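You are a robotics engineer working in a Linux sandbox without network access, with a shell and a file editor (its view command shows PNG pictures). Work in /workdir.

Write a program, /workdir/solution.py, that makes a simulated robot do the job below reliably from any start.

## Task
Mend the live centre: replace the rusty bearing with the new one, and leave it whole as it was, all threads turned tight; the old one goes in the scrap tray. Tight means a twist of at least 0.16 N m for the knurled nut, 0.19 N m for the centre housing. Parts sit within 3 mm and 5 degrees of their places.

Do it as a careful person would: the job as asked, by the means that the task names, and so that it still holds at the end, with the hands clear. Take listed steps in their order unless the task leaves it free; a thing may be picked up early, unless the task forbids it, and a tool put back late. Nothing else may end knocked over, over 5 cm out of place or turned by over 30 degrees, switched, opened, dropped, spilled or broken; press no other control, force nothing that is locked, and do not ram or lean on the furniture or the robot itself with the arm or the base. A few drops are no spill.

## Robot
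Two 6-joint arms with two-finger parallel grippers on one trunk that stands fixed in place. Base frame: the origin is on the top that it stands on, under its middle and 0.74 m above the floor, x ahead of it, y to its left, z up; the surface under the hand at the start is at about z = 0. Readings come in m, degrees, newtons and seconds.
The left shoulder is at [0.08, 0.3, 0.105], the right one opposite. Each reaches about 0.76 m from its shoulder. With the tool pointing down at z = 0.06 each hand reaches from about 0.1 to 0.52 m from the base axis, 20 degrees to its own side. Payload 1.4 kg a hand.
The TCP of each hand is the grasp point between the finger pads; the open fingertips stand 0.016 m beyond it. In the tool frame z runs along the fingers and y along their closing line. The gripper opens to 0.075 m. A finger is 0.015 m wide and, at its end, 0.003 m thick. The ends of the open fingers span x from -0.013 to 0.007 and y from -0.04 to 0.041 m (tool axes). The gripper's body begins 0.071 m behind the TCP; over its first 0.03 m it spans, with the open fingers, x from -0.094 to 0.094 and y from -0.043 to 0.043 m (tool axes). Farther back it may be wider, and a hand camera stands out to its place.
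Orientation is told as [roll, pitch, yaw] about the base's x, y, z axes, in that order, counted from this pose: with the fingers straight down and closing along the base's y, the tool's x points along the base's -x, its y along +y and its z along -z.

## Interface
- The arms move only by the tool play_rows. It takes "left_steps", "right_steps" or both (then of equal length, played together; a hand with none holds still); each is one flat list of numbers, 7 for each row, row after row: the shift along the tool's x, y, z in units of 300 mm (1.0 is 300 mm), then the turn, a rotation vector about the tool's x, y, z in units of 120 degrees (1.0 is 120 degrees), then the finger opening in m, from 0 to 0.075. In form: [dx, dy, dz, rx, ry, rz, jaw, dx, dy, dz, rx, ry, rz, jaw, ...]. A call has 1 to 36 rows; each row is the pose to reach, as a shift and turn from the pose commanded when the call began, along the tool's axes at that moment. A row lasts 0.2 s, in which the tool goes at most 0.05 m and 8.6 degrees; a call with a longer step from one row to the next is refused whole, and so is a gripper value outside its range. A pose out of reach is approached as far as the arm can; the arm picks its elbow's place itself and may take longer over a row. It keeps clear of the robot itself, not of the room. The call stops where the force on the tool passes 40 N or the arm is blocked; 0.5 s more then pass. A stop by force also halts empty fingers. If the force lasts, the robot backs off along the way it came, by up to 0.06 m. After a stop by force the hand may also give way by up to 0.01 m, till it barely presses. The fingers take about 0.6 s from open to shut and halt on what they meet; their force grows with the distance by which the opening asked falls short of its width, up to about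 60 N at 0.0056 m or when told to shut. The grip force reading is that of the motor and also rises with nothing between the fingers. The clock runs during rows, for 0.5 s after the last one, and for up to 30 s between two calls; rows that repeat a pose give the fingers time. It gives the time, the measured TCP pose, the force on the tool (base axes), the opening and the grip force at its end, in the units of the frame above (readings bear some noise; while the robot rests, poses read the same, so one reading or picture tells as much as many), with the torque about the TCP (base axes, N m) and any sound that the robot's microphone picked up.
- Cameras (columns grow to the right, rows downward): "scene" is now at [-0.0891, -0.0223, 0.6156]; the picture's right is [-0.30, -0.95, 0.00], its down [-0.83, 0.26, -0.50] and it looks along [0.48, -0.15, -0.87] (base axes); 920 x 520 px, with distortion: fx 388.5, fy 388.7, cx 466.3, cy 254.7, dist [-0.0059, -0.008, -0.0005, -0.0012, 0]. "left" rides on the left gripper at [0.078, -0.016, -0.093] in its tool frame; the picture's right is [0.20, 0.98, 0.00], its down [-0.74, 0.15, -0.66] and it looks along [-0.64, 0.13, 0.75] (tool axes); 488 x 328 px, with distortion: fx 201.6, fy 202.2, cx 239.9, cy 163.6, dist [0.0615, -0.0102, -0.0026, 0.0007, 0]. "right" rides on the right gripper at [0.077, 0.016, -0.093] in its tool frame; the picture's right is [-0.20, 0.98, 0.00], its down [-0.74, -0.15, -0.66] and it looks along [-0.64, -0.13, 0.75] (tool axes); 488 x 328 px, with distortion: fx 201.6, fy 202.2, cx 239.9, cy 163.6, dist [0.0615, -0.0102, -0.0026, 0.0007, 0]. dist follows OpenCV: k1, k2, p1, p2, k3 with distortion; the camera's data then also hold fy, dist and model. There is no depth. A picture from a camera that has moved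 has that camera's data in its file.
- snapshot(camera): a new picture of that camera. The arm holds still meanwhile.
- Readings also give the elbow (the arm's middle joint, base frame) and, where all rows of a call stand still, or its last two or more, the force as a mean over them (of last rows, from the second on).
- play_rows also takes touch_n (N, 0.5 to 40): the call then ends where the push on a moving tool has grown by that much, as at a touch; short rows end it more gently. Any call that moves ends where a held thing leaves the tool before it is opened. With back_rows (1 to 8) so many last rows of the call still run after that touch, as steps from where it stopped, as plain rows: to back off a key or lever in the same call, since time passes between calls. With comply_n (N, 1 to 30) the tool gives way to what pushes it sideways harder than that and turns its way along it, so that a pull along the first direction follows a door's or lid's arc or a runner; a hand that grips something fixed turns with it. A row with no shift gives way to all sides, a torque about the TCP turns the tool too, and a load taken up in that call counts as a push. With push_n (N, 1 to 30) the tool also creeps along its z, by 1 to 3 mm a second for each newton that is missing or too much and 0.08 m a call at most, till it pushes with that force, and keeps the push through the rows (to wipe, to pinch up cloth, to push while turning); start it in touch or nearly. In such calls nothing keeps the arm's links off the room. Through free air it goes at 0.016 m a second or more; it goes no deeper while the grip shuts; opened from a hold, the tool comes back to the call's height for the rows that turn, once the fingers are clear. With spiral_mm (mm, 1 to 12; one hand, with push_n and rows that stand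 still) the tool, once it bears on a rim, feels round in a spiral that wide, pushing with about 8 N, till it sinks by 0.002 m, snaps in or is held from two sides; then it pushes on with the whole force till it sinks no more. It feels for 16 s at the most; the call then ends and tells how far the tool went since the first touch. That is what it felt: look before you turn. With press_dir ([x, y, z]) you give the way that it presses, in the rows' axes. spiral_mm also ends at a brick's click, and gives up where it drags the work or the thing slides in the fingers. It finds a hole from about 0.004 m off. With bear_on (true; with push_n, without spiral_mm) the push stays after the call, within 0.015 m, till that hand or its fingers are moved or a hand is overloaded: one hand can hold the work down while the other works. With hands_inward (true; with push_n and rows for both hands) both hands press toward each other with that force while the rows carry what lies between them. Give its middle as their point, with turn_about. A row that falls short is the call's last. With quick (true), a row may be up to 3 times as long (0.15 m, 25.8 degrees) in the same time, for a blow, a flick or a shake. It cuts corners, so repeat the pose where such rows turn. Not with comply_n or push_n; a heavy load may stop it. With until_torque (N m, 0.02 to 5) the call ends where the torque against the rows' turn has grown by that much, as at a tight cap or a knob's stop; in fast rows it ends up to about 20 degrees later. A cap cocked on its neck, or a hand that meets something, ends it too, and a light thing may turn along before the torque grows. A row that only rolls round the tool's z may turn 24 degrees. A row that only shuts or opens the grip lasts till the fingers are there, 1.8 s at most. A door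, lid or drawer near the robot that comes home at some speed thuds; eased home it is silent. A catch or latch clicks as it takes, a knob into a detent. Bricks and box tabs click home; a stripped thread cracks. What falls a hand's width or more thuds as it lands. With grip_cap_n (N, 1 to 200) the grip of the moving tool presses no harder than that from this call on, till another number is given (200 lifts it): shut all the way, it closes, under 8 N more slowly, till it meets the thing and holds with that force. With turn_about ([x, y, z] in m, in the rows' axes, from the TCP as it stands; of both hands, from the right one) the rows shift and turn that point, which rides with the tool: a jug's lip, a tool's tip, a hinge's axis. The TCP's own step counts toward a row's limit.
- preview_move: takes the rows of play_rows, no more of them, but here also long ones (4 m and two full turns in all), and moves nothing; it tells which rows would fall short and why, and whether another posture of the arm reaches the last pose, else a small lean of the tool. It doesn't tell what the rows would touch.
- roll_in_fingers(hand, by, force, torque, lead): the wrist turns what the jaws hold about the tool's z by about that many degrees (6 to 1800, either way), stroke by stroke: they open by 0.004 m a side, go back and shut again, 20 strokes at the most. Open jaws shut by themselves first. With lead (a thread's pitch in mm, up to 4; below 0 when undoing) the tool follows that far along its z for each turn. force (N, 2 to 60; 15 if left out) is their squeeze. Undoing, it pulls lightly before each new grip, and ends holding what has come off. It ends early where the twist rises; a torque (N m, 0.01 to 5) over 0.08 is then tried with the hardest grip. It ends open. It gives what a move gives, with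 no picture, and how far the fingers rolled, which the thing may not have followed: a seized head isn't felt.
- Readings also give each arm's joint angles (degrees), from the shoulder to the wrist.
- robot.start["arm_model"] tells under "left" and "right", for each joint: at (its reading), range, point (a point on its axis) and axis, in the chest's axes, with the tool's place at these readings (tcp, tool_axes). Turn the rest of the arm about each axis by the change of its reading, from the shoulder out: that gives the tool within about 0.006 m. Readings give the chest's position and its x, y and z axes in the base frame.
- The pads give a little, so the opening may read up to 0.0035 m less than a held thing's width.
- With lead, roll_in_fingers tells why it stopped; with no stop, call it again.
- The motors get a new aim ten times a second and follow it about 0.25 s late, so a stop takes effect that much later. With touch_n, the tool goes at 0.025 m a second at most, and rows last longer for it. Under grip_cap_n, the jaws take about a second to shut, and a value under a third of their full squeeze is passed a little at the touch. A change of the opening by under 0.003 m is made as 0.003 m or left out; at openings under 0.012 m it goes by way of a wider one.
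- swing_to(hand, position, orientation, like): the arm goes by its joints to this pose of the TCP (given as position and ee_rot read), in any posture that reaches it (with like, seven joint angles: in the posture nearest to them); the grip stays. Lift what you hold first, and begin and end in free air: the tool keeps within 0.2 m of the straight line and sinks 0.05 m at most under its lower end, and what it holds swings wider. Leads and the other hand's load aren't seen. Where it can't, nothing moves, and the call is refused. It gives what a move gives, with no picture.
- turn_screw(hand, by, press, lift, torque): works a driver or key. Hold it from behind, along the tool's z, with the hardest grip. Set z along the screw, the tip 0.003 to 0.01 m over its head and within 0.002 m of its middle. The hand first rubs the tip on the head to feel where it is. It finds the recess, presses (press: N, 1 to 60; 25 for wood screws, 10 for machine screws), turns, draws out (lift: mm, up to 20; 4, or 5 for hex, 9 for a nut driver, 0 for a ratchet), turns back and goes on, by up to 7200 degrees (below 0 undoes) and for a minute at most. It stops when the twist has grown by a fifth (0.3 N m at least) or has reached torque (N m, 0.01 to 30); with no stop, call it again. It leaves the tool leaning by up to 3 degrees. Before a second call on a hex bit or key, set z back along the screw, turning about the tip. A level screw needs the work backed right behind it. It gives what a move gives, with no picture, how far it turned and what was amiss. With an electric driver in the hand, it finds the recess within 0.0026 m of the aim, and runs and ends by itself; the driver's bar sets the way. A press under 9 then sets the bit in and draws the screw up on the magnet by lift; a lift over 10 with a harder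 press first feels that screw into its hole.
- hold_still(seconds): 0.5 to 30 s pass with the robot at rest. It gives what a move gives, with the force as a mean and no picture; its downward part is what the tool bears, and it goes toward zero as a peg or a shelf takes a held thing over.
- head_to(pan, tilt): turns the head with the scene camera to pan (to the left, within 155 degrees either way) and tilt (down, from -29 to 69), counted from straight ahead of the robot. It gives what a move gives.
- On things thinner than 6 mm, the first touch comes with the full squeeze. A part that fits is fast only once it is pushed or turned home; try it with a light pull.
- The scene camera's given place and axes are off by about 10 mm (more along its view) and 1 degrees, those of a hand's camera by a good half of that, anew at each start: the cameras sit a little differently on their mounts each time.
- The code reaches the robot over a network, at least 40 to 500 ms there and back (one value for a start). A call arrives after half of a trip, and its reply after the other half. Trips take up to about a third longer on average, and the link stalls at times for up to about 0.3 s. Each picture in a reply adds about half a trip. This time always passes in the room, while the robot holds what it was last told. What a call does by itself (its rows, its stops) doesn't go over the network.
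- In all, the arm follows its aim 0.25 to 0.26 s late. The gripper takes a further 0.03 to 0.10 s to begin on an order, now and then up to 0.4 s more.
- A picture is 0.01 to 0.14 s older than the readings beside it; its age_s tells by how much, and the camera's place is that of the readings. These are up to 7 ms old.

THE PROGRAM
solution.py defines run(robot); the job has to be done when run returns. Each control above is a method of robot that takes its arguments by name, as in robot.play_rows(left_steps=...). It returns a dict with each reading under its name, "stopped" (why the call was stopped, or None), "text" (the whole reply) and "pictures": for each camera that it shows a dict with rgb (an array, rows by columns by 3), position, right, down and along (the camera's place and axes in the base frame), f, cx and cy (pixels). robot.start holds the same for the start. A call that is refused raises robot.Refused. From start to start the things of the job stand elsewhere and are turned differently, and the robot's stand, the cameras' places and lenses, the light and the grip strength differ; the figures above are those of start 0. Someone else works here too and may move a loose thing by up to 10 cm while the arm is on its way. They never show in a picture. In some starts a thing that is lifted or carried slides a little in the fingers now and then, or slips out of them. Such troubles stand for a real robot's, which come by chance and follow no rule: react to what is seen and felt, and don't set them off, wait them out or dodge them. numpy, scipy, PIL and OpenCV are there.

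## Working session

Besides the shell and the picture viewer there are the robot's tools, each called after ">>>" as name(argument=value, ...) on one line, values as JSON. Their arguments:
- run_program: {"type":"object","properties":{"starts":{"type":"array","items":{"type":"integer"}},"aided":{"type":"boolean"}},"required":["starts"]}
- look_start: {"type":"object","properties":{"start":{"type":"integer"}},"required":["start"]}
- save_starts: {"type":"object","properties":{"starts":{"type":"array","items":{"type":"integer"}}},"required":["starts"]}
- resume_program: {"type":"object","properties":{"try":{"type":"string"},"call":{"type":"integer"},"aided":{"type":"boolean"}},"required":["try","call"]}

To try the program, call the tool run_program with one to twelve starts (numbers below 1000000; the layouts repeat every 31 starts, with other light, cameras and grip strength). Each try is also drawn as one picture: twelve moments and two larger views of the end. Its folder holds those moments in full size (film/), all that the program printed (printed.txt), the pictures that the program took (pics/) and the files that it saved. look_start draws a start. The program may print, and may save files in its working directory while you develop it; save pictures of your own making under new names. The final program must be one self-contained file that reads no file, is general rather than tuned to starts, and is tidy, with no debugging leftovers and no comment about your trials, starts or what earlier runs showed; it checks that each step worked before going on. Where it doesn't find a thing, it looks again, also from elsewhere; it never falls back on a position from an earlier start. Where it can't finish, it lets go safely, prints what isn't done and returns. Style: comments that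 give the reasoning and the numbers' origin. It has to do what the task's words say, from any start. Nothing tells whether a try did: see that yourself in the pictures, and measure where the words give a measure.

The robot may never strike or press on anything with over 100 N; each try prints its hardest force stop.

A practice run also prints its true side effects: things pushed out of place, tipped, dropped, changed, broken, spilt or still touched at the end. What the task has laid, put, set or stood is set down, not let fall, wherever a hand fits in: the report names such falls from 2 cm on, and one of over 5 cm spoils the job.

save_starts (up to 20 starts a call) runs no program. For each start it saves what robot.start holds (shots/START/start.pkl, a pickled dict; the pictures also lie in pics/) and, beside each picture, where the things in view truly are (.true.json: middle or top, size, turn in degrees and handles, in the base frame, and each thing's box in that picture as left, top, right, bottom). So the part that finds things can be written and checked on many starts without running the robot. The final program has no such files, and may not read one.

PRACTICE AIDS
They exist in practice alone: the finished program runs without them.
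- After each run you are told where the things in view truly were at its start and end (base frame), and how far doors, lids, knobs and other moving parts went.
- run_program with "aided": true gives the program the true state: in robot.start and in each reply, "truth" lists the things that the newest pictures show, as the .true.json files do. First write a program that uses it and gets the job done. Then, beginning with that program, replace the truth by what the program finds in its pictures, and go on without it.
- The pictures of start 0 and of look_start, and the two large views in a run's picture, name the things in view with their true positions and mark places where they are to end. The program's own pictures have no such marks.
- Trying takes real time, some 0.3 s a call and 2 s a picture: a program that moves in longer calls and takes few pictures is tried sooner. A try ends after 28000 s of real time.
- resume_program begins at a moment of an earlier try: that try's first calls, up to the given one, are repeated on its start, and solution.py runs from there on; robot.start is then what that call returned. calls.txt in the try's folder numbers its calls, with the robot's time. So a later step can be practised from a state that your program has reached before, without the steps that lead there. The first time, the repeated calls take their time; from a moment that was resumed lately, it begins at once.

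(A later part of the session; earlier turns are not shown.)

```bash
cd /workdir; cat dev/src/f_bench.py
```

```text
from e_things import *


# ---------------------------------------------------------------- the bench: where things are

TIPS_POINT = np.array([-0.001, 0, TIP])     # between the fingertips, in the tool frame
TCP = np.zeros(3)
# The hand's three poses at the housing: on it, lifting it, and drawn back along the fingers to look at it.
LIFT, DRAWN_BACK = np.outer([0, 0.06, 0], UP), np.outer([0, 0, 0.085], UP)
TILTS = (0, -10, 10, -20, 20, -30, 30, -34, 40, 46)     # beyond these the gripper's body meets the table
# The merit that a match needs: as a rule; where any lie is allowed, which makes chance fits likelier;
# and to rule out that a fallen part leans on something.
SURE, SURE_TUMBLED, SURE_FLAT = 0.5, 0.62, 0.8


class Bench:
    """Knows what stands where, looks for things, and takes the arms past them."""

    def __init__(self, robot):
        self.robot = robot
        self.arms = [Arm(robot, side) for side in ("left", "right")]
        self.parts = parts()
        self.housing, self.nut, *self.rings, self.rusty, self.new = self.parts
        self.fixture = self.tray = self.leaflet = None      # [x, y, z, yaw]
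        self.arm = self.helper = self.free = self.wall = None
        self.stowed = set()

    # -- obstacles and ways

    def other(self, arm):
        return self.arms[arm is self.arms[0]]

    @property
    def sheet(self):
        return block(self.leaflet, LEAFLET, 0, LEAFLET_TOP, self.leaflet[3], LEAFLET_LEAN)

    @property
    def clamp(self):
        return block(self.fixture, CLAMP, 0, CLAMP_TOP, self.fixture[3])

    def blocks(self, arm, without=()):
        other = self.other(arm)
        found = [*MAST, *(block(a.base, FOOT, 0, FOOT_TOP) for a in self.arms),
                 block(other.base - [0.06, 0], (0.06, 0), 0.065 + arm.berth, 0.7),                 # the folded arm
                 block(other.base + [0.1, 0], (0.12, 0), 0.09, 0.7, bottom=0.35), self.clamp, self.sheet, self.wall]
        if "plate" not in without:
            found.append(block(self.fixture, PLATE, 0, PLATE_TOP, self.fixture[3]))
        if self.tray is not None and "tray" not in without:
            found += [block(self.tray[:3] + (TRAY[k % 2] - 0.003) * out, (0, TRAY[1 - k % 2] - 0.003), 0.003, TRAY_TOP, self.tray[3] + 90 * k)
                      for k, out in enumerate(circle(1, 0, 4, self.tray[3]))]      # its four walls
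        if "shaft" not in without:
            found += [block(self.fixture, radius=0.022, top=0.052), block(self.fixture, radius=BORE, top=SHAFT_TOP)]
        for part in self.parts:
            at = self.place_of(part)
            if at is not None and part not in without and not (part.mounted and "shaft" in without):
                found += part.blocks(at)
        return found

    def place_of(self, part):
        if any(arm.held is part for arm in self.arms):
            return None
        return self.on_axis(part.seat + part.turned * PITCH) if part.mounted else part.spot

    def on_axis(self, z):
        return np.r_[self.fixture[:2], z]

    def seeming_axis(self, part, z):
        """Where a held part seems to be when it is on the axis; a ring goes by the last three that were gauged."""
        gauged = [part] if part is self.housing else [*self.rings, self.new]
        return self.on_axis(z) + np.median([p.shift for p in gauged if p.shift is not None][:3] or [TCP], 0)

    def least_tilt(self):
        """Over the shaft joint 4 may run out; a ring that is to stay level there is held with this tilt."""
        arm = self.arm
        upright = np.r_[self.on_axis(SHAFT_TOP + 0.027), arm.bearing_to(self.fixture), 0]
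        return max(pose_of(arm.placed(arm.joints(upright), arm.error))[4], 0)

    def stance(self, arm, points, in_tool, without=(), **options):
        yaw, tilt, room = stances(arm, np.array(points), in_tool, self.blocks(arm, without), **options)
        say(f"  stance yaw_rel {wrap(yaw-arm.bearing_to(np.array(points[0]))):.0f} tilt {tilt:.0f} room {room*1000:.0f}")  #DEV
        if room < -0.003 - arm.berth:       # the balls stand out so far beyond the true hand
            raise Trouble("the hand has no room there")
        return yaw, tilt

    def go(self, arm, pose, **options):
        """Takes one arm to a pose, once the other is out of its way."""
        self.stow(self.other(arm))
        self.stowed.discard(arm)
        arm.at_shaft = False
        self.travel(arm, pose, **options)

    def travel(self, arm, pose, **options):
        heavy = arm.held is self.housing    # it would swing in the fingers if it were tipped or hurried
        poses = route(arm, pose, self.blocks(arm), 0.6 if heavy else 1.0, heavy)
        for leg in np.split(poses, [-5] if heavy and len(poses) > 8 else []):   # a halt to feel if it has slid
            done = arm.follow(leg, **options)
            self.check_hold(arm)
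            if not done and norm(arm.pose[:3] - leg[-1, :3]) > 0.015:
                raise Trouble("the arm was stopped on its way")

    def check_hold(self, arm):
        if arm.held and not arm.has(arm.held, slid=True):
            raise Trouble(f"the {arm.held.name} slipped out")
        if arm.held is self.housing and abs(arm.opening - arm.pinch) > 0.0009:  # 1 cm along its taper
            raise Trouble("it slid in the fingers")

    def stow(self, *arms):
        """Folds arms up and back, over their own feet and out of the head camera's view."""
        for arm in (a for a in arms if a not in self.stowed):
            # Never turned outward: there it would hide the table, or meet a wall.
            inward = -np.sign(arm.base[1])
            bearing = inward * np.clip(inward * arm.bearing_to(arm.pose), 0, 15)
            self.travel(arm, np.r_[arm.base + 0.22 * about(2, bearing)[:2, 0], 0.41, bearing, 65], jaw=min(arm.jaw, 0.04), rest=1)
            self.stowed.add(arm)

    # -- pictures

    def snap(self, camera):
        return View(self.robot.snapshot(camera=camera)["pictures"][camera])

    def head_view(self, view):
        """The robot's own feet show how the head camera truly sits."""
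        view.learn_table(np.vstack([circle(r, 0, 25, -110, 110) for r in (0.07, 0.085, 0.1)]))     # round the mast
        for arm in self.arms:
            for centre, radius in zip(*body(arm, arm.q)):
                view.hide(apply(inverse(view.frame), centre + 0.7 * radius * lattice(*[[-1, 1]] * 3)))
        told = view.frame
        feet = match(view, Shape(feet_outline), lambda x: inverse(told @ nudge(x)), np.zeros(6),
                     [0.008, 0.008, 0.014, 0.014, 0.014, 0.014], gap=4, tries=2500)
        say("  feet", feet)  #DEV
        if feet.merit > SURE:
            view.frame = told @ nudge(feet.values)
        keep_view(view, "head")  #DEV
        return view

    def head_look(self, pan=0):
        self.robot.head_to(pan=pan, tilt=62)
        return self.head_view(self.snap("scene"))

    def survey(self):
        """A head picture of the whole table."""
        self.stow(*self.arms)
        return self.head_look()

    def look(self, arm):
        view = self.snap(arm.side)
        # The joints may have crept since the last reply; the picture tells where they stood.
        arm.take_in(arm.chain.joints(view.frame @ inverse(arm.told_camera)))
        view.frame, to_camera = arm.tool @ arm.camera, inverse(arm.camera)
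        for side in (-1, 1):
            for hull in FINGER_HULLS:
                view.hide(apply(to_camera, finger_points(arm.opening, side, hull)))
        spots = self.free[self.in_sight(view, self.free, [block(a.base, FOOT, 0, 0.14) for a in self.arms])]
        view.learn_table(spots[norm(spots - view.frame[:3, 3]).argsort()], arm.table)
        arm.table = view.table
        keep_view(view, arm.side)  #DEV
        return view

    def in_sight(self, view, places, others):
        """Which places of the table are not behind the mast, the leaflet, the clamp or these other blocks."""
        rays = np.linspace(places + 0.008 * UP, view.frame[:3, 3], 20)[:-4]
        return distances(rays, [*MAST, self.sheet, self.clamp, *others]).min((0, 2)) > 0

    def hide_held(self, arm, view):
        if arm.held:
            corners = np.vstack([circle(arm.held.radius + 0.001, z, 12) for z in (-0.001, arm.held.height + 0.001)])
            view.hide(apply(inverse(arm.camera) @ arm.grasp, corners))

    def find_camera(self, arm, view):
        """The fingers' outline shows how the hand camera truly sits on the gripper."""
        edges = fingers_outline(arm.opening)
        fingers = match(view, Shape(lambda eye: edges), lambda x: inverse(arm.told_camera @ nudge(x)), np.zeros(6),
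                        [0.004, 0.004, 0.008, 0.008, 0.008, 0.008], gap=4, tries=3000)
        say("  fingers", arm.side, fingers)  #DEV
        if fingers.outline >= arm.camera_share:
            arm.camera, arm.camera_share = arm.told_camera @ nudge(fingers.values), fingers.outline

    def sight_fixture(self, arm):
        """Looks, and corrects the arm's joint offsets by where the fixture shows."""
        view = self.look(arm)
        clear = view.open.copy()
        self.hide_held(arm, view)
        fixture = frame(self.fixture[:3], about(2, self.fixture[3]))
        for widen in (1, 5):
            doubt = arm.doubt + np.diag((widen * arm.DRIFT) ** 2)
            seen = match(view, FIXTURE, lambda e: inverse(arm.placed(arm.q, e) @ arm.camera) @ fixture, arm.steady, doubt,
                         gap=4, tries=500 if arm.calibrated and widen == 1 else 3000)
            if seen.merit > SURE and seen.outline > 0.7:
                before = arm.pose  #DEV
                arm.learn(seen.values, doubt, seen.doubt)
                say("  fixture", str(seen)[:26], arm.error * ([1] * 6 + [1e3] * 3 + [1, 1]), "shift", (arm.pose - before) * [1e3, 1e3, 1e3, 1, 1])  #DEV
                view.frame, view.open = arm.tool @ arm.camera, clear
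                return view
            say("  fixture NOT SEEN", seen)  #DEV
        raise Trouble("the fixture does not show in the hand camera")

    def fit_held(self, arm, view, guess, doubt, tries=1200):
        """The held part's frame in the tool's, and the share of its outline that bears this out."""
        seen = match(view, arm.held.shape(ANY), lambda x: inverse(arm.camera) @ guess @ nudge(x), np.zeros(6), doubt, tries=tries)
        say("  held", arm.held.name, seen, tint_of(view, arm.held.shape(ANY), inverse(arm.camera) @ guess @ nudge(seen.values)))  #DEV
        return guess @ nudge(seen.values), seen.outline     # its colour says little in the hand's shadow

    def sight_taken(self, arm, height_doubt):
        """The camera looks down at 40 degrees, so it cannot tell ahead from up.  While the ring still
        lies on the table its height is known, and a picture tells where it sits across the pads."""
        grasp, share = self.fit_held(arm, self.look(arm), arm.taken, [0.0025, 0.0005, height_doubt, 0.005, 0.005, 0.001])
        if share > 0.6:
            arm.grasp = arm.taken = grasp
        say("  taken", arm.grasp[:3, 3] * 1000)  #DEV

    def sight_held(self, arm, view):
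        """Measures how far the held part has slid down; the housing may also have swung between the pads."""
        heavy = arm.held is self.housing
        grasp, share = self.fit_held(arm, view, arm.taken, [0.003, 0.0005, 0.002, 0.005, 0.07, 0.001] if heavy else
                                     [0.0004, 0.0003, 0.003, 0.005, 0.01, 0.001])
        if heavy and (share < 0.8 or abs(arm.opening - arm.pinch) > 0.0009):
            wider = self.fit_held(arm, view, arm.grasp, [0.012, 0.001, 0.02, 0.01, 0.15, 0.001], 6000)
            if wider[1] > max(share + 0.1, 0.65):
                grasp, share = wider
                arm.taken = grasp
        if share > 0.65:
            arm.grasp = grasp
        arm.pinch = arm.opening
        say("  grasp", arm.grasp[:3, 3] * 1000, "level at", round(level_tilt(arm), 1))  #DEV
        check_held(arm)  #DEV

    def gauge(self, arm):
        """Half a pixel at the plate is millimetres at the shaft's top.  A held ring that is round the
        shaft is known to be on its axis, so it shows how far the camera is out up there."""
        arm.line(arm.pose)
        self.sight_fixture(arm)
        arm.held.shift = arm.held_at - self.on_axis(arm.held_at[2])
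        say("  gauged", arm.held.name, arm.held.shift * 1000)  #DEV
        check_held(arm)  #DEV

    def sight_mounted(self, part, view):
        """How far from its expected place a part on the shaft shows; None if it does not show there."""
        at, shape = self.place_of(part), part.shape(ANY, on_shaft=True)
        seen = match(view, shape, standing(view), [*at, 0], [0.0015, 0.0015, 0.002, 1], tries=1000)
        say("  mounted", part.name, seen, "off", (seen.values[:3] - at) * 1000, tint_of(view, shape, standing(view)(seen.values)))  #DEV
        return seen.values[:3] - at if seen.merit > SURE and norm(seen.values[:2] - at[:2]) < 0.004 else None

    # -- finding things

    def map_table(self):
        for arm in self.arms:
            view = View(self.robot.start["pictures"][arm.side])
            arm.told_camera, arm.table = inverse(arm.chain.forward(arm.q)) @ view.frame, np.median(view.tints, (0, 1))
            self.find_camera(arm, view)
        # The hands start close to the leaflet, so it is found before they move.
        if not (self.spy_work(self.head_view(View(self.robot.start["pictures"]["scene"])))
                or any(self.spy_work(self.head_look(pan)) for pan in (0, 25, -25, 50, -50))):
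            raise Trouble("the live centre or its leaflet is not to be seen")
        # The plate lies square to the wall, which is somewhere behind the leaflet and both hands.
        out = about(2, self.fixture[3])[:, 0]
        out = out * np.sign(out @ (self.leaflet[:3] - self.fixture[:3]))
        corners = apply(frame(self.leaflet[:3], about(2, self.leaflet[3])), stack([-LEAFLET[0], LEAFLET[0]], LEAFLET[1] + LEAFLET_HEEL, 0))
        depth = max((corners @ out).max(), *((body(arm, arm.q)[0] @ out).max() + 0.06 for arm in self.arms))
        self.wall = block(out * (depth + 0.5), (0.5, 2), 0, 2, self.fixture[3])
        self.arm, self.helper = sorted(self.arms, key=lambda arm: norm(arm.base - self.fixture[:2]))
        view = self.survey()
        self.spy_work(view)
        # Parts are put only where 45 mm round about is bare table.
        spots = lattice(np.arange(-0.15, 0.5, 0.015), np.arange(-0.75, 0.75, 0.015), [0])
        around = np.vstack([circle(r, 0, 12) for r in (0.01, 0.028, 0.045)])
        self.free = spots[view.sample(view.layers[..., 3], view.project(spots[:, None] + around)).min(1) > 0.55]
        self.spy_tray(view)
        self.spy(self.new, view)

    def spy_work(self, view):
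        """Finds the fixture and the leaflet, anywhere in front of the robot."""
        places = lattice(np.arange(-0.15, 0.55, 0.008), np.arange(-0.7, 0.7, 0.008), [0], np.arange(0, 180, 15))
        fixture = sweep(view, FIXTURE, places, [0.004, 0.004, 0.001, 5], gap=2.5)
        places = lattice(np.arange(0.15, 0.65, 0.012), np.arange(-0.5, 0.5, 0.025), [0], np.arange(-170, 11, 4))
        leaflet = sweep(view, LEAFLET_FRONT, places, [0.012, 0.02, 0.001, 3], gap=3.5)
        say("  fixture", fixture, "\n  leaflet", leaflet)  #DEV
        if min(fixture.merit, leaflet.merit) > SURE:
            self.fixture, self.leaflet = fixture.values * [1, 1, 0, 1], leaflet.values * [1, 1, 0, 1]
        return min(fixture.merit, leaflet.merit) > SURE

    def spy_tray(self, view):
        places = lattice(np.arange(-0.1, 0.65, 0.012), np.arange(-0.75, 0.75, 0.012), [0], np.arange(0, 180, 15))
        seen = sweep(view, SCRAP_TRAY, places, [0.008, 0.008, 0.004, 7], gap=4)
        say("  tray", seen)  #DEV
        if seen.colour > 0.55 and seen.outline > 0.4:
            self.tray = seen.values
            return True
        return False

    def spy(self, part, view):
        """Searches all that a picture shows of the table, but for the other parts' places and false alarms."""
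        places = lattice(np.arange(-0.2, 0.6, 0.0035), np.arange(-0.8, 0.8, 0.0035), [0])
        places = places[view.shows(view.project(places + min(part.waist, part.radius) * UP))]
        alarms = [spot for spot in part.not_at if (norm(np.subtract(part.not_at, spot)) < 0.02).sum() > 1]      # once may be chance
        for spot in alarms + [other.spot for other in self.parts if other is not part and other.spot is not None]:
            places = places[norm(places[:, :2] - spot[:2]) > 0.016]
        if not len(places):
            return False
        seen = sweep(view, part.shape(), places @ np.eye(3, 4), [0.003, 0.003, 0.001, 1], view.gap)
        say("  spy", part.name, seen, tint_of(view, part.shape(), standing(view)(seen.values)))  #DEV
        return self.judge(part, view, seen, places, SURE_TUMBLED)

    def judge(self, part, view, upright, places, least):
        """Goes by the match of the upright part, unless another lie at one of these places is better."""
        least = max(least, upright.merit + 0.1 * (part.axis is None))       # with more freedom it fits a little better anyway
        if upright.merit < (SURE if part.sure else SURE_FLAT) and self.spy_tumbled(part, view, places, least):
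            return True
        if upright.merit > SURE:
            part.spot, part.axis = upright.values[:3], None
        return upright.merit > SURE

    def spy_tumbled(self, part, view, places, least):
        """Looks for a part in any lie, at those places that are on the table and near enough to make it out."""
        eye = view.frame[:3, 3]
        places = places[(norm(places - eye) < 2 * eye[2] + 0.1) & (KDTree(np.r_[self.free, [self.fixture[:3]]]).query(places)[0] < 0.09)]
        others = [b for other in self.parts if other is not part and self.place_of(other) is not None for b in other.blocks(self.place_of(other))]
        places = places[self.in_sight(view, places, [self.wall, *others, *(block(arm.base, FOOT, 0, 0.01) for arm in self.arms)])]
        if len(places) < 10:
            return False
        seen = rummage(view, part, places)
        axis = part.lying(seen.values)[:3, 2]
        say("  rummage", part.name, seen, "lean", round(np.degrees(np.arccos(abs(axis[2])))))  #DEV
        if seen.merit > least:
            part.spot, part.sure = np.r_[seen.values[:2], max(seen.values[2], 0)], False
            part.axis = None if abs(axis[2]) > cosd(15) and part.spot[2] < 0.003 else axis     # the fit is good to so much
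        return seen.merit > least

    def watch(self):
        """Someone may move the housing, the one loose thing that is tall enough to be in the arm's way."""
        part = self.housing
        if part.spot is not None and part.axis is None:
            view = self.head_look()
            if view.shows(view.project(part.spot + circle(part.radius, np.mean(part.BAND), 8))).all():
                seen = match(view, part.shape(), standing(view), [*part.spot[:2], 0, 0], [0.007, 0.007, 0.002, 1], gap=2)
                say("  watch", seen)  #DEV
                if seen.merit < SURE:
                    self.spy(part, view)

    def is_bare(self, arm, view, spot):
        """Whether the table is empty for 35 mm round a spot, as far as it shows past the held part."""
        self.hide_held(arm, view)
        pixels = view.project(spot + np.vstack([circle(r, 0, int(r * 1500)) for r in np.arange(0.005, 0.036, 0.005)]))
        table = view.sample(view.layers[..., 3], pixels)[view.shows(pixels)]
        say("  bare", len(table), [int((table < t).sum()) for t in (0.02, 0.05, 0.1, 0.2, 0.3, 0.5)])  #DEV
        return (table < 0.05).sum() < 6     # even half a ring covers more of the 207 points

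    def search(self, spy, name, near, height=0.16):
        """Looks with the hand from here, with the head, and with the hand from all over the table."""
        print(f"Looking for the {name}.")
        for arm in self.arms:
            if arm not in self.stowed and spy(self.look(arm)):
                return
        if spy(self.survey()):
            return
        posts = lattice(np.arange(-0.08, 0.4, 0.14), np.arange(-0.63, 0.7, 0.14), [height])
        posts = posts[norm(posts[:, None, :2] - self.free[:, :2]).min(1) < 0.07]
        posts = np.c_[posts, stances(self.arm, posts[:, None], TCP, self.blocks(self.arm), give=40)]
        posts = posts[posts[:, 5] > 0.015]
        for post in posts[norm(posts[:, :2] - near[:2]).argsort()][:10]:
            with suppress(Trouble):
                self.go(self.arm, post[:5], rest=1)
                if spy(self.look(self.arm)):
                    return
        raise Trouble(f"the {name} is not to be found")

    # -- choosing places

    def free_spots(self, arms, apart):
        """Bare spots within reach, and how far each is from where the arms work with ease."""
        spots = self.free
        for arm in arms:
            spots = spots[np.abs(norm(spots[:, :2] - arm.base) - 0.28) < 0.13]
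            spots = spots[distances(spots + 0.001 * UP, self.blocks(arm)).min(1) > apart]
        return spots, sum(np.maximum(np.abs(norm(spots[:, :2] - arm.base) - 0.29) - 0.08, 0)
                          + 0.003 * np.maximum(np.abs(arm.bearing_to(spots)) - 80, 0) for arm in arms)

    def ring_spots(self, arms, count=1):
        """The handiest free spots: near the fixture, with room to put a ring and take it again."""
        spots, strain = self.free_spots(arms, 0.045)
        cost = norm(spots - self.fixture[:3]) + 3 * strain
        spots, cost = spots[cost.argsort()][:200], np.sort(cost)[:200]
        room = AMPLE
        for arm in arms:
            yaw, _, spare = stances(arm, spots[:, None] + np.outer([0.002, 0.04], UP), TIPS_POINT, self.blocks(arm), yaws=np.arange(-60, 61, 30)).T
            room, cost = np.minimum(room, spare), cost + 0.0007 * np.abs(yaw - arm.bearing_to(spots))
        cost += 8 * (AMPLE - room)
        chosen = []
        for k in cost.argsort():
            if len(chosen) < count and room[k] > 0.005 and all(norm(spots[k] - c) > 0.06 for c in chosen):
                chosen.append(spots[k])
        if not chosen:
            raise Trouble("there is no free place on the table")
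        return chosen

    def housing_spot(self, arm, tilt):
        """The housing topples at a touch, so it goes where the arm will keep farthest from it."""
        held, arm.held = arm.held, None
        ends = self.ring_spots([arm], 7) + [p[:3] for p in (self.tray, self.new.spot) if p is not None]
        ways = np.linspace(self.on_axis(0.16), np.array(ends) + 0.02 * UP, 6)
        poses = stack(*np.moveaxis(ways, -1, 0), arm.bearing_to(ways), 0).reshape(-1, 5)
        swing = stack(*self.on_axis(0.13), arm.bearing_to(self.fixture) + np.linspace(-120, 120, 12), 0)
        centres, radii = body(arm, arm.chain.joints(tool_frame(np.r_[poses, swing])))
        arm.held = held
        spots, strain = self.free_spots([arm], 0.07)
        spare = np.array([(distances(centres, self.housing.blocks(spot)).min(-1) - radii).min(-1) for spot in spots]).clip(max=0.07)
        room = stances(arm, spots[:, None] + LIFT, arm.grasp[:3, 3] + DRAWN_BACK, self.blocks(arm), (tilt,), np.arange(-40, 41, 20))[:, 2]
        score = 3 * room.clip(max=0.02) + spare.min(1) + 2 * spare.mean(1) - 0.04 * norm(spots - self.fixture[:3]) - 0.3 * strain
        if not len(spots) or room[score.argmax()] < 0:
            raise Trouble("there is no free place for the housing")
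        say("  housing spot", spots[score.argmax()], room[score.argmax()], spare[score.argmax()].min())  #DEV
        return spots[score.argmax()]


def level_tilt(arm):
    """The tilt of the tool at which the held part is level."""
    return float(atand(-arm.grasp[0, 2], -arm.grasp[2, 2]))
```

```bash
cd /workdir; sed -n 262,365p dev/src/g_job.py
```

```text
        for _ in range(2):
            arm.settle(placing(part.spot + SHANK_HOLD * UP, TCP, yaw, tilt))
            if not self.sight_loose(arm, part):
                raise Trouble("it is not between the fingers")
            if norm(arm.pose[:2] - part.spot[:2]) < 0.0025:
                break
        self.take(arm, part, part.spot)
        arm.line(moved(arm.pose, 0.04 * UP), step=0.012, load=part.weight, rest=1)
        self.check_hold(arm)

    def take(self, arm, part, at, R=None):
        """Shuts the fingers on a part that stands at that place, or leans there with these axes."""
        arm.shut_on(part, HARD_GRIP if part is self.housing else RING_GRIP)
        arm.grasp = inverse(arm.tool) @ frame(at, about(2, arm.pose[3]) if R is None else R)
        arm.grasp[1, 3] = 0                 # the fingers centre it
        arm.held, arm.taken, arm.pinch, arm.at_shaft = part, arm.grasp, arm.opening, part.mounted
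        part.pick_up()

    def park(self, arm, part, taker=None):
        """Puts a part on the table, where the taker (if it is the other arm) can get at it too."""
        for _ in range(4):
            if part is self.housing:
                spot, tilts = self.housing_spot(arm, level_tilt(arm)), (level_tilt(arm),)
            else:
                spot = self.ring_spots({arm, taker or arm})[0]
                tilts = [tilt for tilt in (level_tilt(arm), *TILTS) if abs(tilt - level_tilt(arm)) < 51]    # steeper, it stays on its edge
            yaw, tilt = self.stance(arm, spot + np.outer([0.002, 0.06], UP), arm.grasp[:3, 3], tilts=tilts)
            self.go(arm, placing(spot + 0.06 * UP, arm.grasp[:3, 3], yaw, tilt), rest=1)
            view = self.look(arm)
            self.sight_held(arm, view)
            if part is self.housing:
                tilt = level_tilt(arm)
                break
            if self.is_bare(arm, view, spot):
                break
            self.free = self.free[norm(self.free - spot) > 0.04]        # something has been put there
        self.set_down(arm, part, spot, yaw, tilt)

    def scrap(self, arm, part):
        for _ in range(4):
            if self.tray is None:
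                self.search(self.spy_tray, "scrap tray", self.fixture)
            floor = self.tray[:3] + TRAY_FLOOR * UP
            yaw, tilt = self.stance(arm, floor + np.outer([0.005, 0.11], UP), arm.grasp[:3, 3], ["tray"], tilts=(level_tilt(arm), *TILTS))
            self.go(arm, placing(floor + 0.11 * UP, arm.grasp[:3, 3], yaw, tilt), rest=1)
            expected, view = self.tray, self.look(arm)
            if not self.spy_tray(view):
                self.search(self.spy_tray, "scrap tray", expected)
            elif norm(self.tray[:2] - expected[:2]) < 0.02:
                return self.set_down(arm, part, self.tray[:3] + TRAY_FLOOR * UP, yaw, tilt)
        raise Trouble("the tray is not where it seemed to be")

    def set_down(self, arm, part, spot, yaw, tilt):
        askew = part.radius * abs(sind(tilt - level_tilt(arm)))
        low = placing(spot + askew * UP, arm.grasp[:3, 3], yaw, tilt)
        arm.line(moved(low, 0.014 * UP), rest=1)
        if part is self.housing:
            # Pushed down, it would tip with the soft wrist; so the arm only ceases to bear it.  That lowers it by 8 mm.
            arm.line(moved(low, 0.006 * UP), step=0.004, rest=1)
            say("  before unloading", (arm.pose - low)[:3] * 1000)  #DEV
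            arm.line(moved(low, 0.004 * UP), load=0, rest=2)
            over = arm.pose[2] - low[2]
            say("  unloaded", (arm.pose - low)[:3] * 1000)  #DEV
        else:
            over = arm.touch_down(low, 0.022)
        self.check_hold(arm)
        if over > (0.014 if part in (self.rusty, self.housing) else 0.009):     # their heights are less well known
            self.free = self.free[norm(self.free - spot) > 0.04]
            arm.line(moved(arm.pose, 0.03 * UP), load=part.weight)
            raise Trouble("it came down on something")
        part.spot = arm.held_at - askew * UP
        if part is self.rusty:              # fingers that open on the tray's floor would drag it
            arm.line(moved(arm.pose, 0.002 * UP), rest=1)
        self.let_go(arm, part.height + 0.035 - SHANK_HOLD if part is self.housing else 0.035)

    def let_go(self, arm, rise):
        part, arm.held = arm.held, None
        arm.grip(part.width + (0.035 if part is self.housing else 0.014), load=0)
        if rise:
            arm.line(moved(arm.pose, rise * UP))

    # -- on the shaft

    def over_shaft(self, part):
        """The pose from which the fingers go straight down round a part on the shaft."""
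        arm = self.arm
        arm.whim = 0                        # the camera is gauged for one view of the shaft
        if part is self.housing:
            heights = part.seat + SHANK_HOLD + np.array([0, 0.1])
            yaw, _ = self.stance(arm, [self.on_axis(z) for z in heights], TCP, ["shaft"], tilts=(HOUSING_TILT,))
            return np.r_[self.on_axis(0.237), yaw, 15]
        yaw, tilt = self.stance(arm, [self.on_axis(part.seat), self.on_axis(0.135)], TIPS_POINT, ["shaft"], tilts=(self.least_tilt(),), give=5)
        return placing(self.on_axis(0.142), TIPS_POINT, yaw, tilt)

    def take_off(self, part):
        arm, above = self.arm, self.over_shaft(part)
        self.go(arm, above, jaw=0.06 if part is self.housing else 0.05)
        if part is self.nut:
            self.wind_off(part)
        else:
            self.lift_off(part, above)
        arm.line(placing(self.seeming_axis(part, SHAFT_TOP + 0.014), arm.grasp[:3, 3], *self.level_pose(arm)[3:]), step=0.015)
        self.check_hold(arm)
```

```bash
cd /workdir; cat dev/src/e_things.py; cat dev/src/c_space.py
```

```text
from d_vision import *


# ---------------------------------------------------------------- the things, as measured in pictures

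PITCH = 0.0015                              # of both threads
SHOULDER, SHAFT_TOP = 0.114, 0.126          # between these heights the shaft is the nut's thinner thread
TIP = 0.016                                 # the fingertips stand this far beyond the TCP
TIP_HALF = 0.006                            # half their width
PLATE, PLATE_TOP = (0.045, 0.062), 0.010
CLAMP, CLAMP_TOP = (0.026, 0.032), 0.034
TRAY, TRAY_TOP, TRAY_FLOOR = (0.065, 0.050), 0.025, 0.004
LEAFLET, LEAFLET_TOP, LEAFLET_LEAN = (0.210, 0.0755), 0.265, 29.5     # a sheet that leans back over its foot
LEAFLET_HEEL = 0.042                        # the foot goes this much farther back
BORE = 0.008
BEVEL = 0.00015                             # a ring's rounded edges show so far inside its corners
RING_SLACK = (0.95, 0.3, 0.15)              # a flat top may mirror the dark hand or a lamp, so its lightness says little


@dataclass(eq=False)
class Part:
    """A ring of the stack.  Its frame is in the middle of its underside."""
    name: str
    radius: float
    height: float
    seat: float                             # the height of its underside when it is in place
    tint: tuple                             # of the band halfway across its top
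    band: tuple = None                      # a polished ring mirrors the table but for this band of its top
    drop: float = 0                         # the band's colour goes so far down the sides
    turns: float = 0                        # of its thread
    turned: float = 0                       # how many of them are undone
    mounted: bool = True                    # on the shaft
    spot: np.ndarray = None                 # where it was last seen: under its waist, as low as it reaches
    axis: np.ndarray = None                 # given where it does not stand upright on the bare table
    not_at: tuple = ()                      # where it seemed to be, and could not be had
    shift: np.ndarray = None                # how far off the axis it seemed to be when it was on it
    sure: bool = True                       # false after a fall, until the fingers have had it again
    weight, taper, reversible = 0.0, 0.0, True
    # How it may come to rest, as [height of its lowest point, level rotation vector]: flat on the
    # table, the tray's floor, the plate or another ring; leaning; or on its edge.
    LIES = np.roll(np.vstack([np.outer([0, TRAY_FLOOR, PLATE_TOP, 0.02], UP), circle(np.pi / 2, 0, 12, 0, 165),
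                              *(circle(np.radians(18 * k), 0, 2 + 4 * k) for k in (1, 2, 3, 4))]), 1, 1)

    @property
    def balls(self):
        return np.c_[circle(self.radius - 0.006, self.height / 2, 4), [0.007] * 4]

    @property
    def width(self):
        return 2 * self.radius

    @property
    def gape(self):                         # the opening for going round it
        return self.width + 0.018

    @property
    def waist(self):
        return self.height / 2

    def waist_height(self, axis):
        """Over its lowest point."""
        return self.radius * norm(axis[..., :2]) + self.waist * np.abs(axis[..., 2])

    def lying(self, values):
        """Its frames for [spot, level rotation vector]."""
        M = nudge(values @ np.eye(5, 6))
        M[..., :3, 3] += self.waist_height(M[..., :3, 2])[..., None] * UP - self.waist * M[..., :3, 2]
        return M

    def askew(self, yaw):
        """The share of its axis that lies along the closing line of a hand with this yaw."""
        return np.abs(about(2, yaw)[..., 1] @ self.axis)

    def pick_up(self):
        self.spot, self.axis, self.not_at, self.mounted, self.sure = None, None, (), False, True

    def lose(self):
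        self.spot, self.axis, self.not_at = None, None, (*self.not_at, self.spot)

    def fall_on_shaft(self):
        self.pick_up()
        self.mounted, self.turned, self.sure = True, self.turns, False

    def blocks(self, at):
        if self.axis is None:
            return self.upright_blocks(at)
        long = self.height / 2 * norm(self.axis[:2]) + self.radius * abs(self.axis[2])
        return [block(at + (self.height / 2 - self.waist) * self.axis, (long, self.radius), 0,
                      at[2] + 2 * self.waist_height(self.axis), atand(self.axis[1], self.axis[0]))]

    def upright_blocks(self, at):
        return [block(at, radius=self.radius, top=at[2] + self.height)]

    def tumbled_shape(self):
        """As it looks on any ground and from any side.  Spots inside its wall always show on it."""
        r, h = self.radius - BEVEL, self.height
        face = ([arc(self.band[1], h, 0, 330, 12, HUE), arc(self.band[0], h, 0, 315, 8, HUE, (-1, 0))] if self.band and not self.drop
                else [arc(0.006 if self.turns else BORE - 0.0003, h, 0, 315, 8, ANY)])
        return Shape(lambda eye: np.vstack([arc(r, 0, -75, 75, 12, ANY), arc(r, h, 105, 255, 12, ANY), flanks(eye, r, 0, h, 5, ANY), *face]),
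                     circle(np.mean(self.band), h, 12) if self.band else circle((r + BORE) / 2, h / 2, 12), self.tint, RING_SLACK, round=True)

    def shape(self, ground=TABLE, on_shaft=False):
        r, h = self.radius, self.height
        inner, outer = self.band or (BORE, r)
        far = 115 if on_shaft else 172      # the shaft hides the far side
        if self.band:
            edges = [arc(outer, h - self.drop, -75, 75, 12, HUE), arc(outer, h, 95, far, 6, HUE), arc(outer, h, -far, -95, 6, HUE)]
            if inner > BORE + 0.001 or not on_shaft:
                edges.append(arc(inner, h, -75, 75, 7, HUE, (-1, 0)))
            if not on_shaft:
                edges.append(arc(inner, h - self.drop, 110, 250, 6, HUE, (-1, 0)))
        else:
            edges = [arc(r - BEVEL, BEVEL, -80, 80, 14, ground), arc(r - BEVEL, h - BEVEL, -70, 70, 5, ANY),
                     arc(r - BEVEL, h - BEVEL, 95, far, 7, ground), arc(r - BEVEL, h - BEVEL, -far, -95, 7, ground)]
        return Shape(lambda eye: np.vstack(edges), circle((inner + outer) / 2, h, 12, -far, far), self.tint, RING_SLACK, round=True)


class Housing(Part):
    weight, taper, width, gape = 7.5, 0.008, 0.0237, 0.06       # the width is the shank's, where it is held
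    SHANK, BAND, BODY = 0.011, (0.051, 0.079), 0.093
    waist, reversible, LIES = np.mean(BAND), False, np.roll(circle(np.pi / 2, 0, 48), 1, 1)

    @property
    def balls(self):
        return np.array([[0, 0, z, self.radius + 0.003] for z in (0.02, 0.05, 0.08)])

    def upright_blocks(self, at):
        return [block(at, radius=self.radius, top=at[2] + self.BODY), block(at, radius=self.SHANK, top=at[2] + self.height)]

    def tumbled_shape(self):
        upright = self.shape()
        return Shape(lambda eye: np.vstack([upright.outline(eye), flanks(eye, self.radius, 0, self.BAND[0], 8, ANY), arc(self.radius, 0, -70, 70, 8, ANY)]),
                     upright.spots, self.tint, RING_SLACK, round=True)

    def shape(self, ground=TABLE, on_shaft=False):
        r, (low, high) = self.radius, self.BAND

        def outline(eye):
            return np.vstack([flanks(eye, r, low, high, 8, DARK), arc(r, low, -70, 70, 14, DARK, (0, -1)),
                              arc(r, high, -70, 70, 14, DARK, (0, 1)), arc(0.0096, self.height, 100, 260, 8, ANY, (0.7, 0.7)),
                              flanks(eye, 0.0116, self.BODY + 0.01, self.height, 8, ANY, 0.0017)])
        spots = np.vstack([circle(r, z, 5, -60, 60) for z in (low + 0.007, high - 0.007)])
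        return Shape(outline, spots, self.tint, round=True)


def parts():
    """The housing, the rings from the top down as the leaflet shows them, and the new bearing."""
    return [Housing("centre housing", 0.0235, 0.156, 0.046, (-1.0, -0.1, -0.03), turns=3.3),
            Part("knurled nut", 0.0147, 0.012, 0.115, (-0.8, -0.36, -0.09), turns=6.1),
            Part("green seal", 0.014, 0.008, 0.106, (-0.3, -0.47, 0.45)),
            Part("red bearing", 0.016, 0.009, 0.097, (-0.25, 0.38, -0.35), band=(0.0105, 0.0133)),
            Part("distance ring", 0.012, 0.008, 0.089, (-0.9, -0.3, -0.08)),
            Part("thrust race", 0.016, 0.012, 0.077, (-0.1, -0.3, -0.07), band=(0.0082, 0.0158), drop=0.0027),
            Part("brass spacer", 0.013, 0.014, 0.063, (-0.2, 0.8, 0.22)),
            Part("rusty bearing", 0.0175, 0.011, 0.052, (-0.8, 0.25, -0.1)),
            Part("new bearing", 0.0175, 0.011, 0.052, (-0.2, -0.82, -0.11), band=(0.0106, 0.0148), mounted=False)]


def rummage(view, part, places):
    """The best match of a part that has come to rest anyhow, at one of these places."""
    shape, eye, turned_over = part.tumbled_shape(), view.frame[:3, 3], frame(part.height * UP, about(0, 180))

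    def place(values):                      # a ring's two faces are alike, so the one that shows counts as its top
        M = inverse(view.frame) @ part.lying(values)
        return np.where((part.reversible & (facing_share(M) < 0))[..., None, None], M @ turned_over, M)

    def facing_share(M):
        return (-(M[..., :3, 2] * M[..., :3, 3]).sum(-1) - part.waist) / norm(M[..., :3, 3])

    def edge_on(M):                         # seen so, a ring is a box, and fits on any straight edge
        return part.reversible & (facing_share(M) < 0.3)

    # Every lie is tried on the rays to the 300 places where its colour stands out most.
    places = places[::1 if part.reversible else 5] + part.radius / 2 * UP
    like = likeness(view.layers[..., :3], shape.tint, shape.slack) * view.open * (1 - view.layers[..., 3])
    inner, outer = (view.sample(like, view.pixels(apply(inverse(view.frame), places)[:, None] + circle(k * part.radius, 0, 12))).mean(-1)
                    for k in (0.75, 1.7))
    rays, lies = places[np.argsort(0.6 * outer - inner)[:300]] - eye, np.c_[np.zeros((len(part.LIES), 2)), part.LIES]
    heights = apply(part.lying(lies), part.waist * UP[None])[:, 0, 2]
    guesses = (lies + (eye + rays[:, None] * ((heights - eye[2]) / rays[:, 2:])[..., None]) @ np.diag([1, 1, 0, 0, 0])[:3]).reshape(-1, 5)
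    placed = shape.facing(place(guesses))
    score = (contrast_score(view, shape, shape.outline(np.array([0.1, 0, 0.1])), placed, view.gap) + colour_score(view, shape, placed)
             - 0.15 * edge_on(placed) - 0.05 * guesses[:, 3:].any(1))
    matches = []
    for _ in range(6):
        best = guesses[score.argmax()]
        matches.append(match(view, shape, place, best, [0.002, 0.002, 0.004, 0.15, 0.15], view.gap, tries=400))
        matches[-1].outline -= 0.2 * edge_on(place(matches[-1].values))
        score[(norm(guesses[:, :2] - best[:2]) < 0.012) & (norm(guesses[:, 3:] - best[3:]) < 0.3)] = -9
    return max(matches, key=lambda m: 2 * m.merit + m.outline + m.contrast + m.colour)


def fixture_outline(eye):
    """The dark plate and the bright top of the clamp, where the live centre does not hide them."""
    column = [block((0, 0), radius=0.026, top=0.14), block((0, 0), radius=0.013, top=0.2)]
    clamp = block((0, 0), CLAMP, 0.002, CLAMP_TOP + 0.001)
    return np.vstack([unhidden(box_outline(eye, PLATE, PLATE_TOP, 0, 16, TABLE), eye, column + [clamp]),
                      unhidden(box_outline(eye, CLAMP, CLAMP_TOP, CLAMP_TOP, 10, LIGHT), eye, column)])


def on_leaflet(across, up):
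    """A point of the leaflet's front, whose frame has its y pointing away from the reader."""
    return stack(across * LEAFLET[0], (2 * up - 1) * LEAFLET[1], up * LEAFLET_TOP)


def leaflet_outline(eye):
    edges = [straight(on_leaflet(-1, 0), on_leaflet(1, 0), (0, -1, 0), 24, TABLE, 0.02)]
    for side in (-1, 1):                    # seen from beyond its end, a side stands before the foot
        kind = LIGHT if side * eye[0] > LEAFLET[0] else TABLE
        edges.append(straight(on_leaflet(side, 0), on_leaflet(side, 0.55), (side, 0, 0), 12, kind))
    return np.vstack(edges)


def feet_outline(eye):
    """The robot's two foot plates, without the stretches that the arms hide."""
    edges = box_outline(eye, FOOT, 0.002, 0.002, 20, TABLE)
    edges = edges[(edges[:, 1] > 0.05) | (edges[:, 0] < -0.03) & (edges[:, 1] < -0.04)]
    edges[:, :2] += (0.06, -0.3)
    return np.vstack([edges, edges * [1, -1, 1, 1, -1, 1, 1, -1, 1, 1]])


def finger_points(opening, side, points):
    """Points of a finger, given in mm with y counted from its pad."""
    return (np.array(points) / 1000 + [0, opening / 2, 0]) * [1, side, 1]


def fingers_outline(opening):
    edges = []
    for side in (-1, 1):
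        tip, pad, heel, back, knee, root = finger_points(opening, side, [
            (5.1, 2.8, 16), (5.1, 0, 16), (-7.7, 0, 16), (-42.8, 1.5, -25), (5.1, 7.6, -10.9), (5.1, 21.9, -45)])
        out = np.array([0, side, 0])
        edges += [straight(tip, knee, out, 10, DARK), straight(knee, root, out, 14, DARK), straight(tip, pad, UP, 3, DARK, 0.35),
                  straight(pad, heel, -out, 4, DARK, 0.25), straight(heel, back, -out, 14, DARK)]
    return np.vstack(edges)


FINGER_HULLS = ([(5, 3, 16), (5, 0, 16), (-8, 0, 16), (5, 7.6, -11), (-43, 1.5, -25), (5, 0, -25)],
                [(5, 7.6, -11), (5, 0, -11), (-43, 1.5, -25), (6, 30, -60), (6, 0, -60), (-60, 3, -60)],
                [(-70, -40, -60), (-70, 20, -60), (10, 20, -60), (10, -40, -60), (20, 20, -100), (20, -40, -100)])
FIXTURE = Shape(fixture_outline, lattice([-0.03, 0, 0.03], [-0.052, 0.052], [PLATE_TOP]) * [0.8, 0.9, 1], (-0.7, -0.37, -0.08))
SCRAP_TRAY = Shape(lambda eye: box_outline(eye, np.subtract(TRAY, 0.0015), TRAY_TOP, 0.002, 10, TABLE),
                   lattice([-0.048, 0, 0.048], [-0.034, 0, 0.034], [0.015]), (-0.3, 0.85, -0.15), (0.5, 0.35, 0.15))
LEAFLET_FRONT = Shape(leaflet_outline, on_leaflet(*lattice(np.linspace(-0.93, 0.93, 8), [0.03, 0.3, 0.65]).T), (0.35, -0.2, -0.05), (0.35, 0.13, 0.08))
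from b_arm import *


# ---------------------------------------------------------------- keeping clear

# Balls [x, y, z, radius] in the tool frame that cover the half-open fingers with their long heels,
# the gripper's body, the camera on its rod and the wrist (from the cameras' pictures of the hand).
# This is the right hand; the left one is its mirror image.
HAND = np.array([[x, side * y, z, r] for x, y, z, r in [
    (-0.002, 0.026, 0.010, 0.006), (-0.010, 0.026, -0.010, 0.015), (-0.036, 0.032, -0.038, 0.020),
    (-0.008, 0.038, -0.052, 0.020), (-0.072, 0.035, -0.056, 0.021), (-0.068, 0.016, -0.088, 0.027),
    (-0.016, 0.018, -0.080, 0.026)] for side in (-1, 1)]
    + [[-0.044, 0, -0.125, 0.032], [-0.044, 0, -0.170, 0.036], [0.086, 0.016, -0.103, 0.018], [0.04, 0.008, -0.112, 0.012]])
BULKY = np.flatnonzero(HAND[:, 2] < -0.05)  # the balls that must also stay off the table
ALONG_LINKS = np.maximum(0, 1 - np.abs(np.arange(0.5, 2.1, 0.25)[:, None] - np.arange(4)))
AMPLE = 0.03                                # more room than this is not sought


def block(at, half=(0, 0), radius=0.0, top=0.0, yaw=0.0, lean=0.0, bottom=-1.0):
    """An obstacle: an upright box with rounded sides, whose front (-y) may lean back."""
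    return np.array([at[0], at[1], yaw, *half, radius, bottom, top, lean])


# The robot's fixed parts.  The mast leans back over its round base; a foot blocks up to its pedestal's top.
MAST = [block((0, 0), radius=0.05, top=0.051), block((-0.054, 0), (0, 0.088), 0.028, 0.8, 90, 21.5)]
FOOT, FOOT_TOP = (0.035, 0.100), 0.058
# The robot keeps wider of itself than the balls would.  To about 5 mm, preview_move keeps these corners
# of the shut fingers, the gripper and the camera out of the shapes in self_clearance.
CORNERS = np.array([[x, side * y, z] for side in (-1, 1) for x, y, z in [
    (15, 5, -5), (0, 16, -5), (-54, 15, -11), (9, 21, -35), (-29, 23, -35), (9, 31, -61), (-32, 35, -61), (-91, 38, -61)]]
    + [[-103, 32, -66], [-110, -18, -80], [0, 47, -75], [0, -47, -75], [110, 13, -134], [95, 38, -119], [88, 4, -110]]) / 1000


def distances(points, blocks):
    """From each point (last axis but one) to each block (last axis)."""
    x, y, yaw, half_x, half_y, radius, bottom, top, lean = np.array(blocks, np.float32).T
    points = points.astype(np.float32)
    dx, dy, z = points[..., :1] - x, points[..., 1:2] - y, points[..., 2:]
    u, v = np.abs(dx * cosd(yaw) + dy * sind(yaw)) - half_x, dy * cosd(yaw) - dx * sind(yaw)
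    v = np.maximum(v - half_y, z * sind(lean) - (v + half_y) * cosd(lean))
    beside = np.hypot(np.maximum(u, 0), np.maximum(v, 0)) - radius
    return np.hypot(np.maximum(beside, 0), np.maximum(np.maximum(z - top, bottom - z), 0))


def spread(arm, points, fingers, by):
    """This arm's own set of points of the right hand, with the first ones moved apart by so much."""
    points = points.copy()
    points[:fingers, 1] += np.sign(points[:fingers, 1]) * by / 2
    points[:, 1] *= -np.sign(arm.base[1])
    return points


def self_clearance(arm, q):
    """The hand's room to the mast, the feet, the shoulders and its own upper arm."""
    corners, bones = apply(arm.chain.forward(q), spread(arm, CORNERS, 16, arm.span)), arm.chain.skeleton(q)
    off, upper = corners - bones[..., :1, :], bones[..., 1:2, :] - bones[..., :1, :]
    along = np.clip((off * upper).sum(-1, keepdims=True) / arm.chain.links[0] ** 2, 0, 1)
    from_foot = stack(corners[..., 0], np.abs(corners[..., 1]), corners[..., 2]) - np.r_[np.abs(arm.base), 0]
    beyond = np.abs(from_foot) - [*FOOT, 0.076]
    return np.minimum.reduce([norm(beyond.clip(min=0)) + beyond.max(-1).clip(max=0) - 0.001, norm(from_foot - 0.099 * UP) - 0.064,
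                              norm(off - along * upper) - 0.045, distances(corners, MAST).min(-1)]).min(-1) - arm.berth


def body(arm, q):
    """The centres and radii of the balls that cover the arm and what it holds."""
    balls = spread(arm, HAND, 10, arm.span - arm.SPAN)
    if arm.held:
        balls = np.vstack([balls, np.c_[apply(arm.grasp, arm.held.balls[:, :3]), arm.held.balls[:, 3]]])
    bones = arm.chain.skeleton(q)
    # The motor of joint 5 stands out from the wrist, square to the last link.
    motor = bones[..., 3, :] + 0.85 * np.cross(bones[..., 3, :] - bones[..., 2, :], about(2, q[..., 0])[..., 1])
    centres = np.concatenate([apply(arm.chain.forward(q), balls[:, :3]), ALONG_LINKS @ bones, motor[..., None, :]], -2)
    return centres, np.r_[balls[:, 3], [0.04] * (len(ALONG_LINKS) + 1)]


def clearance(arm, poses, blocks, give=90):
    """The least room round the arm at each pose; -1 if out of reach or leaning by `give` to reach."""
    readings = arm.joints(poses)
    tool = arm.placed(readings, arm.error)
    q = arm.chain.joints(tool)
    centres, radii = body(arm, q)
    room = (distances(centres, blocks).min(-1) - radii).min(-1)
    over_table = (centres[..., 2] - radii)[..., BULKY].min(-1)
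    able = ((readings > arm.chain.limits[0] + 1.8) & (readings < arm.chain.limits[1] - 1.8)).all(-1)
    able &= readings[..., 2] > arm.chain.crook + 15     # a straight elbow cannot place the hand
    able &= (tool * tool_frame(poses))[..., :3, 2].sum(-1) > cosd(give)
    # The robot refuses by its readings, but bumps where it truly is.
    return np.where(able, np.minimum.reduce([room, over_table, self_clearance(arm, readings), self_clearance(arm, q)]), -1)


def placing(point, in_tool, yaw, tilt):
    """The poses that put a point of the tool frame at a point of the world."""
    R = tool_frame(stack(0, 0, 0, yaw, tilt))[..., :3, :3]
    return stack(*np.moveaxis(point - (R @ in_tool[..., None])[..., 0], -1, 0), yaw, tilt)


def stances(arm, points, in_tool, blocks, tilts=(0,), yaws=np.arange(-110, 111, 5), give=3, face=None):
    """For each set of points (last axes: n by 3), the best [yaw, tilt] to visit them, and its room.

    Given the normal of a `face` at the first point, the camera should have a good view of it from the last.
    """
    yaw, tilt = lattice(yaws, tilts).T
    absolute = arm.bearing_to(points[..., :1, :]) + yaw
    poses = placing(points[..., None, :, :], in_tool, absolute[..., None], tilt[:, None])
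    room = clearance(arm, poses, blocks, give).min(-1)
    # With room enough, an upright hand in line with the arm is the most exact.
    score = np.minimum(room, AMPLE) + 2 * np.minimum(room, 0.01) - 4e-5 * np.abs(yaw - arm.whim) - 4e-4 * np.abs(tilt - tilts[0])
    if face is not None:
        rays = apply(tool_frame(poses[:, -1]), HAND[-2:-1, :3])[:, 0] - points[0]
        score += distances(points[0] + rays * np.linspace(0.25, 0.9, 6)[:, None, None], blocks).min((0, -1)).clip(max=0.018)
        score += 0.04 * np.abs(rays @ face / norm(rays)).clip(max=0.65)
    for bad in arm.barred:
        score -= 0.02 * ((norm(poses[..., :3] - bad[:3]) < 0.04) & (norm(wrap(poses[..., 3:] - bad[3:]) * [1, 2.5]) < 22)).any(-1)
    best = np.argmax(score, -1)[..., None]
    return stack(*(np.take_along_axis(np.broadcast_to(v, room.shape), best, -1)[..., 0] for v in (absolute, tilt, room)))


def route(arm, goal, blocks, pace=1.0, keep_tilt=False):
    """Rows of poses from here to the goal by way of two corners, found by random search."""
    ahead = arm.chain.limits[:, 0].mean()

    def polar(pose):
        bearing = wrap(arm.bearing_to(pose) - ahead) + ahead
        return np.array([bearing, norm(pose[:2] - arm.base), pose[2], wrap(pose[3] - bearing), pose[4]])

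    def paths(corners, n):
        knots = np.concatenate([np.broadcast_to(ends[:1], (len(corners), 1, 5)), corners,
                                np.broadcast_to(ends[1:], (len(corners), 1, 5))], 1)
        weights = np.maximum(0, 1 - np.abs(np.linspace(0, 3, 3 * n + 1)[:, None] - np.arange(4)))
        bearing, r, z, yaw, tilt = np.moveaxis(weights @ knots, -1, 0)
        poses = stack(arm.base[0] + r * cosd(bearing), arm.base[1] + r * sind(bearing), z, yaw + bearing, tilt)
        room = clearance(arm, poses, blocks, 4 if keep_tilt else 90)
        steps = np.diff(poses, axis=1)
        # A row goes 0.055 m or 16 degrees in the open, less where it is tight.
        slow = np.clip(AMPLE / np.maximum(room[:, 1:], 1e-4), 1, 2.5)
        return poses, room, np.maximum(norm(steps[..., :3]) / 0.055, norm(steps[..., 3:]) / 16) * slow

    ends = np.array([polar(arm.pose), polar(goal)])
    best = np.linspace(*ends, 4)[1:3]
    scatter = np.array([12, 0.05, 0.04, 30, 0 if keep_tilt else 8])
    tries = np.array([best] + [np.c_[ends[:, :2], np.maximum(ends[:, 2], z), ends[:, 3:]] for z in np.arange(0.06, 0.36, 0.03)])
    for fineness, scale in lattice((10, 20, 30), (1, 1.5, 0.6, 0.3, 2, 1, 0.5, 0.25)):     # a coarse check may step over the shaft
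        poses, room, rows = paths(tries, int(fineness))
        floor = np.minimum(poses[:, 0, 2], poses[:, -1, 2])[:, None].clip(max=0.05)
        lack = np.maximum(1 - room / AMPLE, 0).clip(max=3) + 50 * np.maximum(floor - poses[..., 2], 0)
        k = np.argmin(rows.sum(1) + (3 * lack[:, 1:] ** 2 * (rows + 0.1)).sum(1))
        best, least = tries[k], min(room[k, 0], room[k, -1], AMPLE)
        poses, room, rows = (v[0] for v in paths(best[None], 30))
        if room.min() > least - 0.003 and (k == 0 or scale < 1) or room.min() > least / 2 and scale < 0.5:
            break
        tries = best + RANDOM.normal(size=(120, 2, 5)) * scatter * scale
        tries[0] = best
    if room.min() < min(room[0], room[-1], 0.002) - 0.002 or room[-1] < -0.5:
        raise Trouble("there is no clear way for the arm")
    clock = np.r_[0, np.cumsum(rows + 1e-6)] / pace
    n = int(clock[-1]) + 2
    speed = np.minimum(np.minimum(np.arange(n) + 1, n - np.arange(n) - 0.3), 2)     # eased at both ends
    return stack(*(np.interp(np.cumsum(speed) / speed.sum() * clock[-1], clock, column) for column in poses.T))
```

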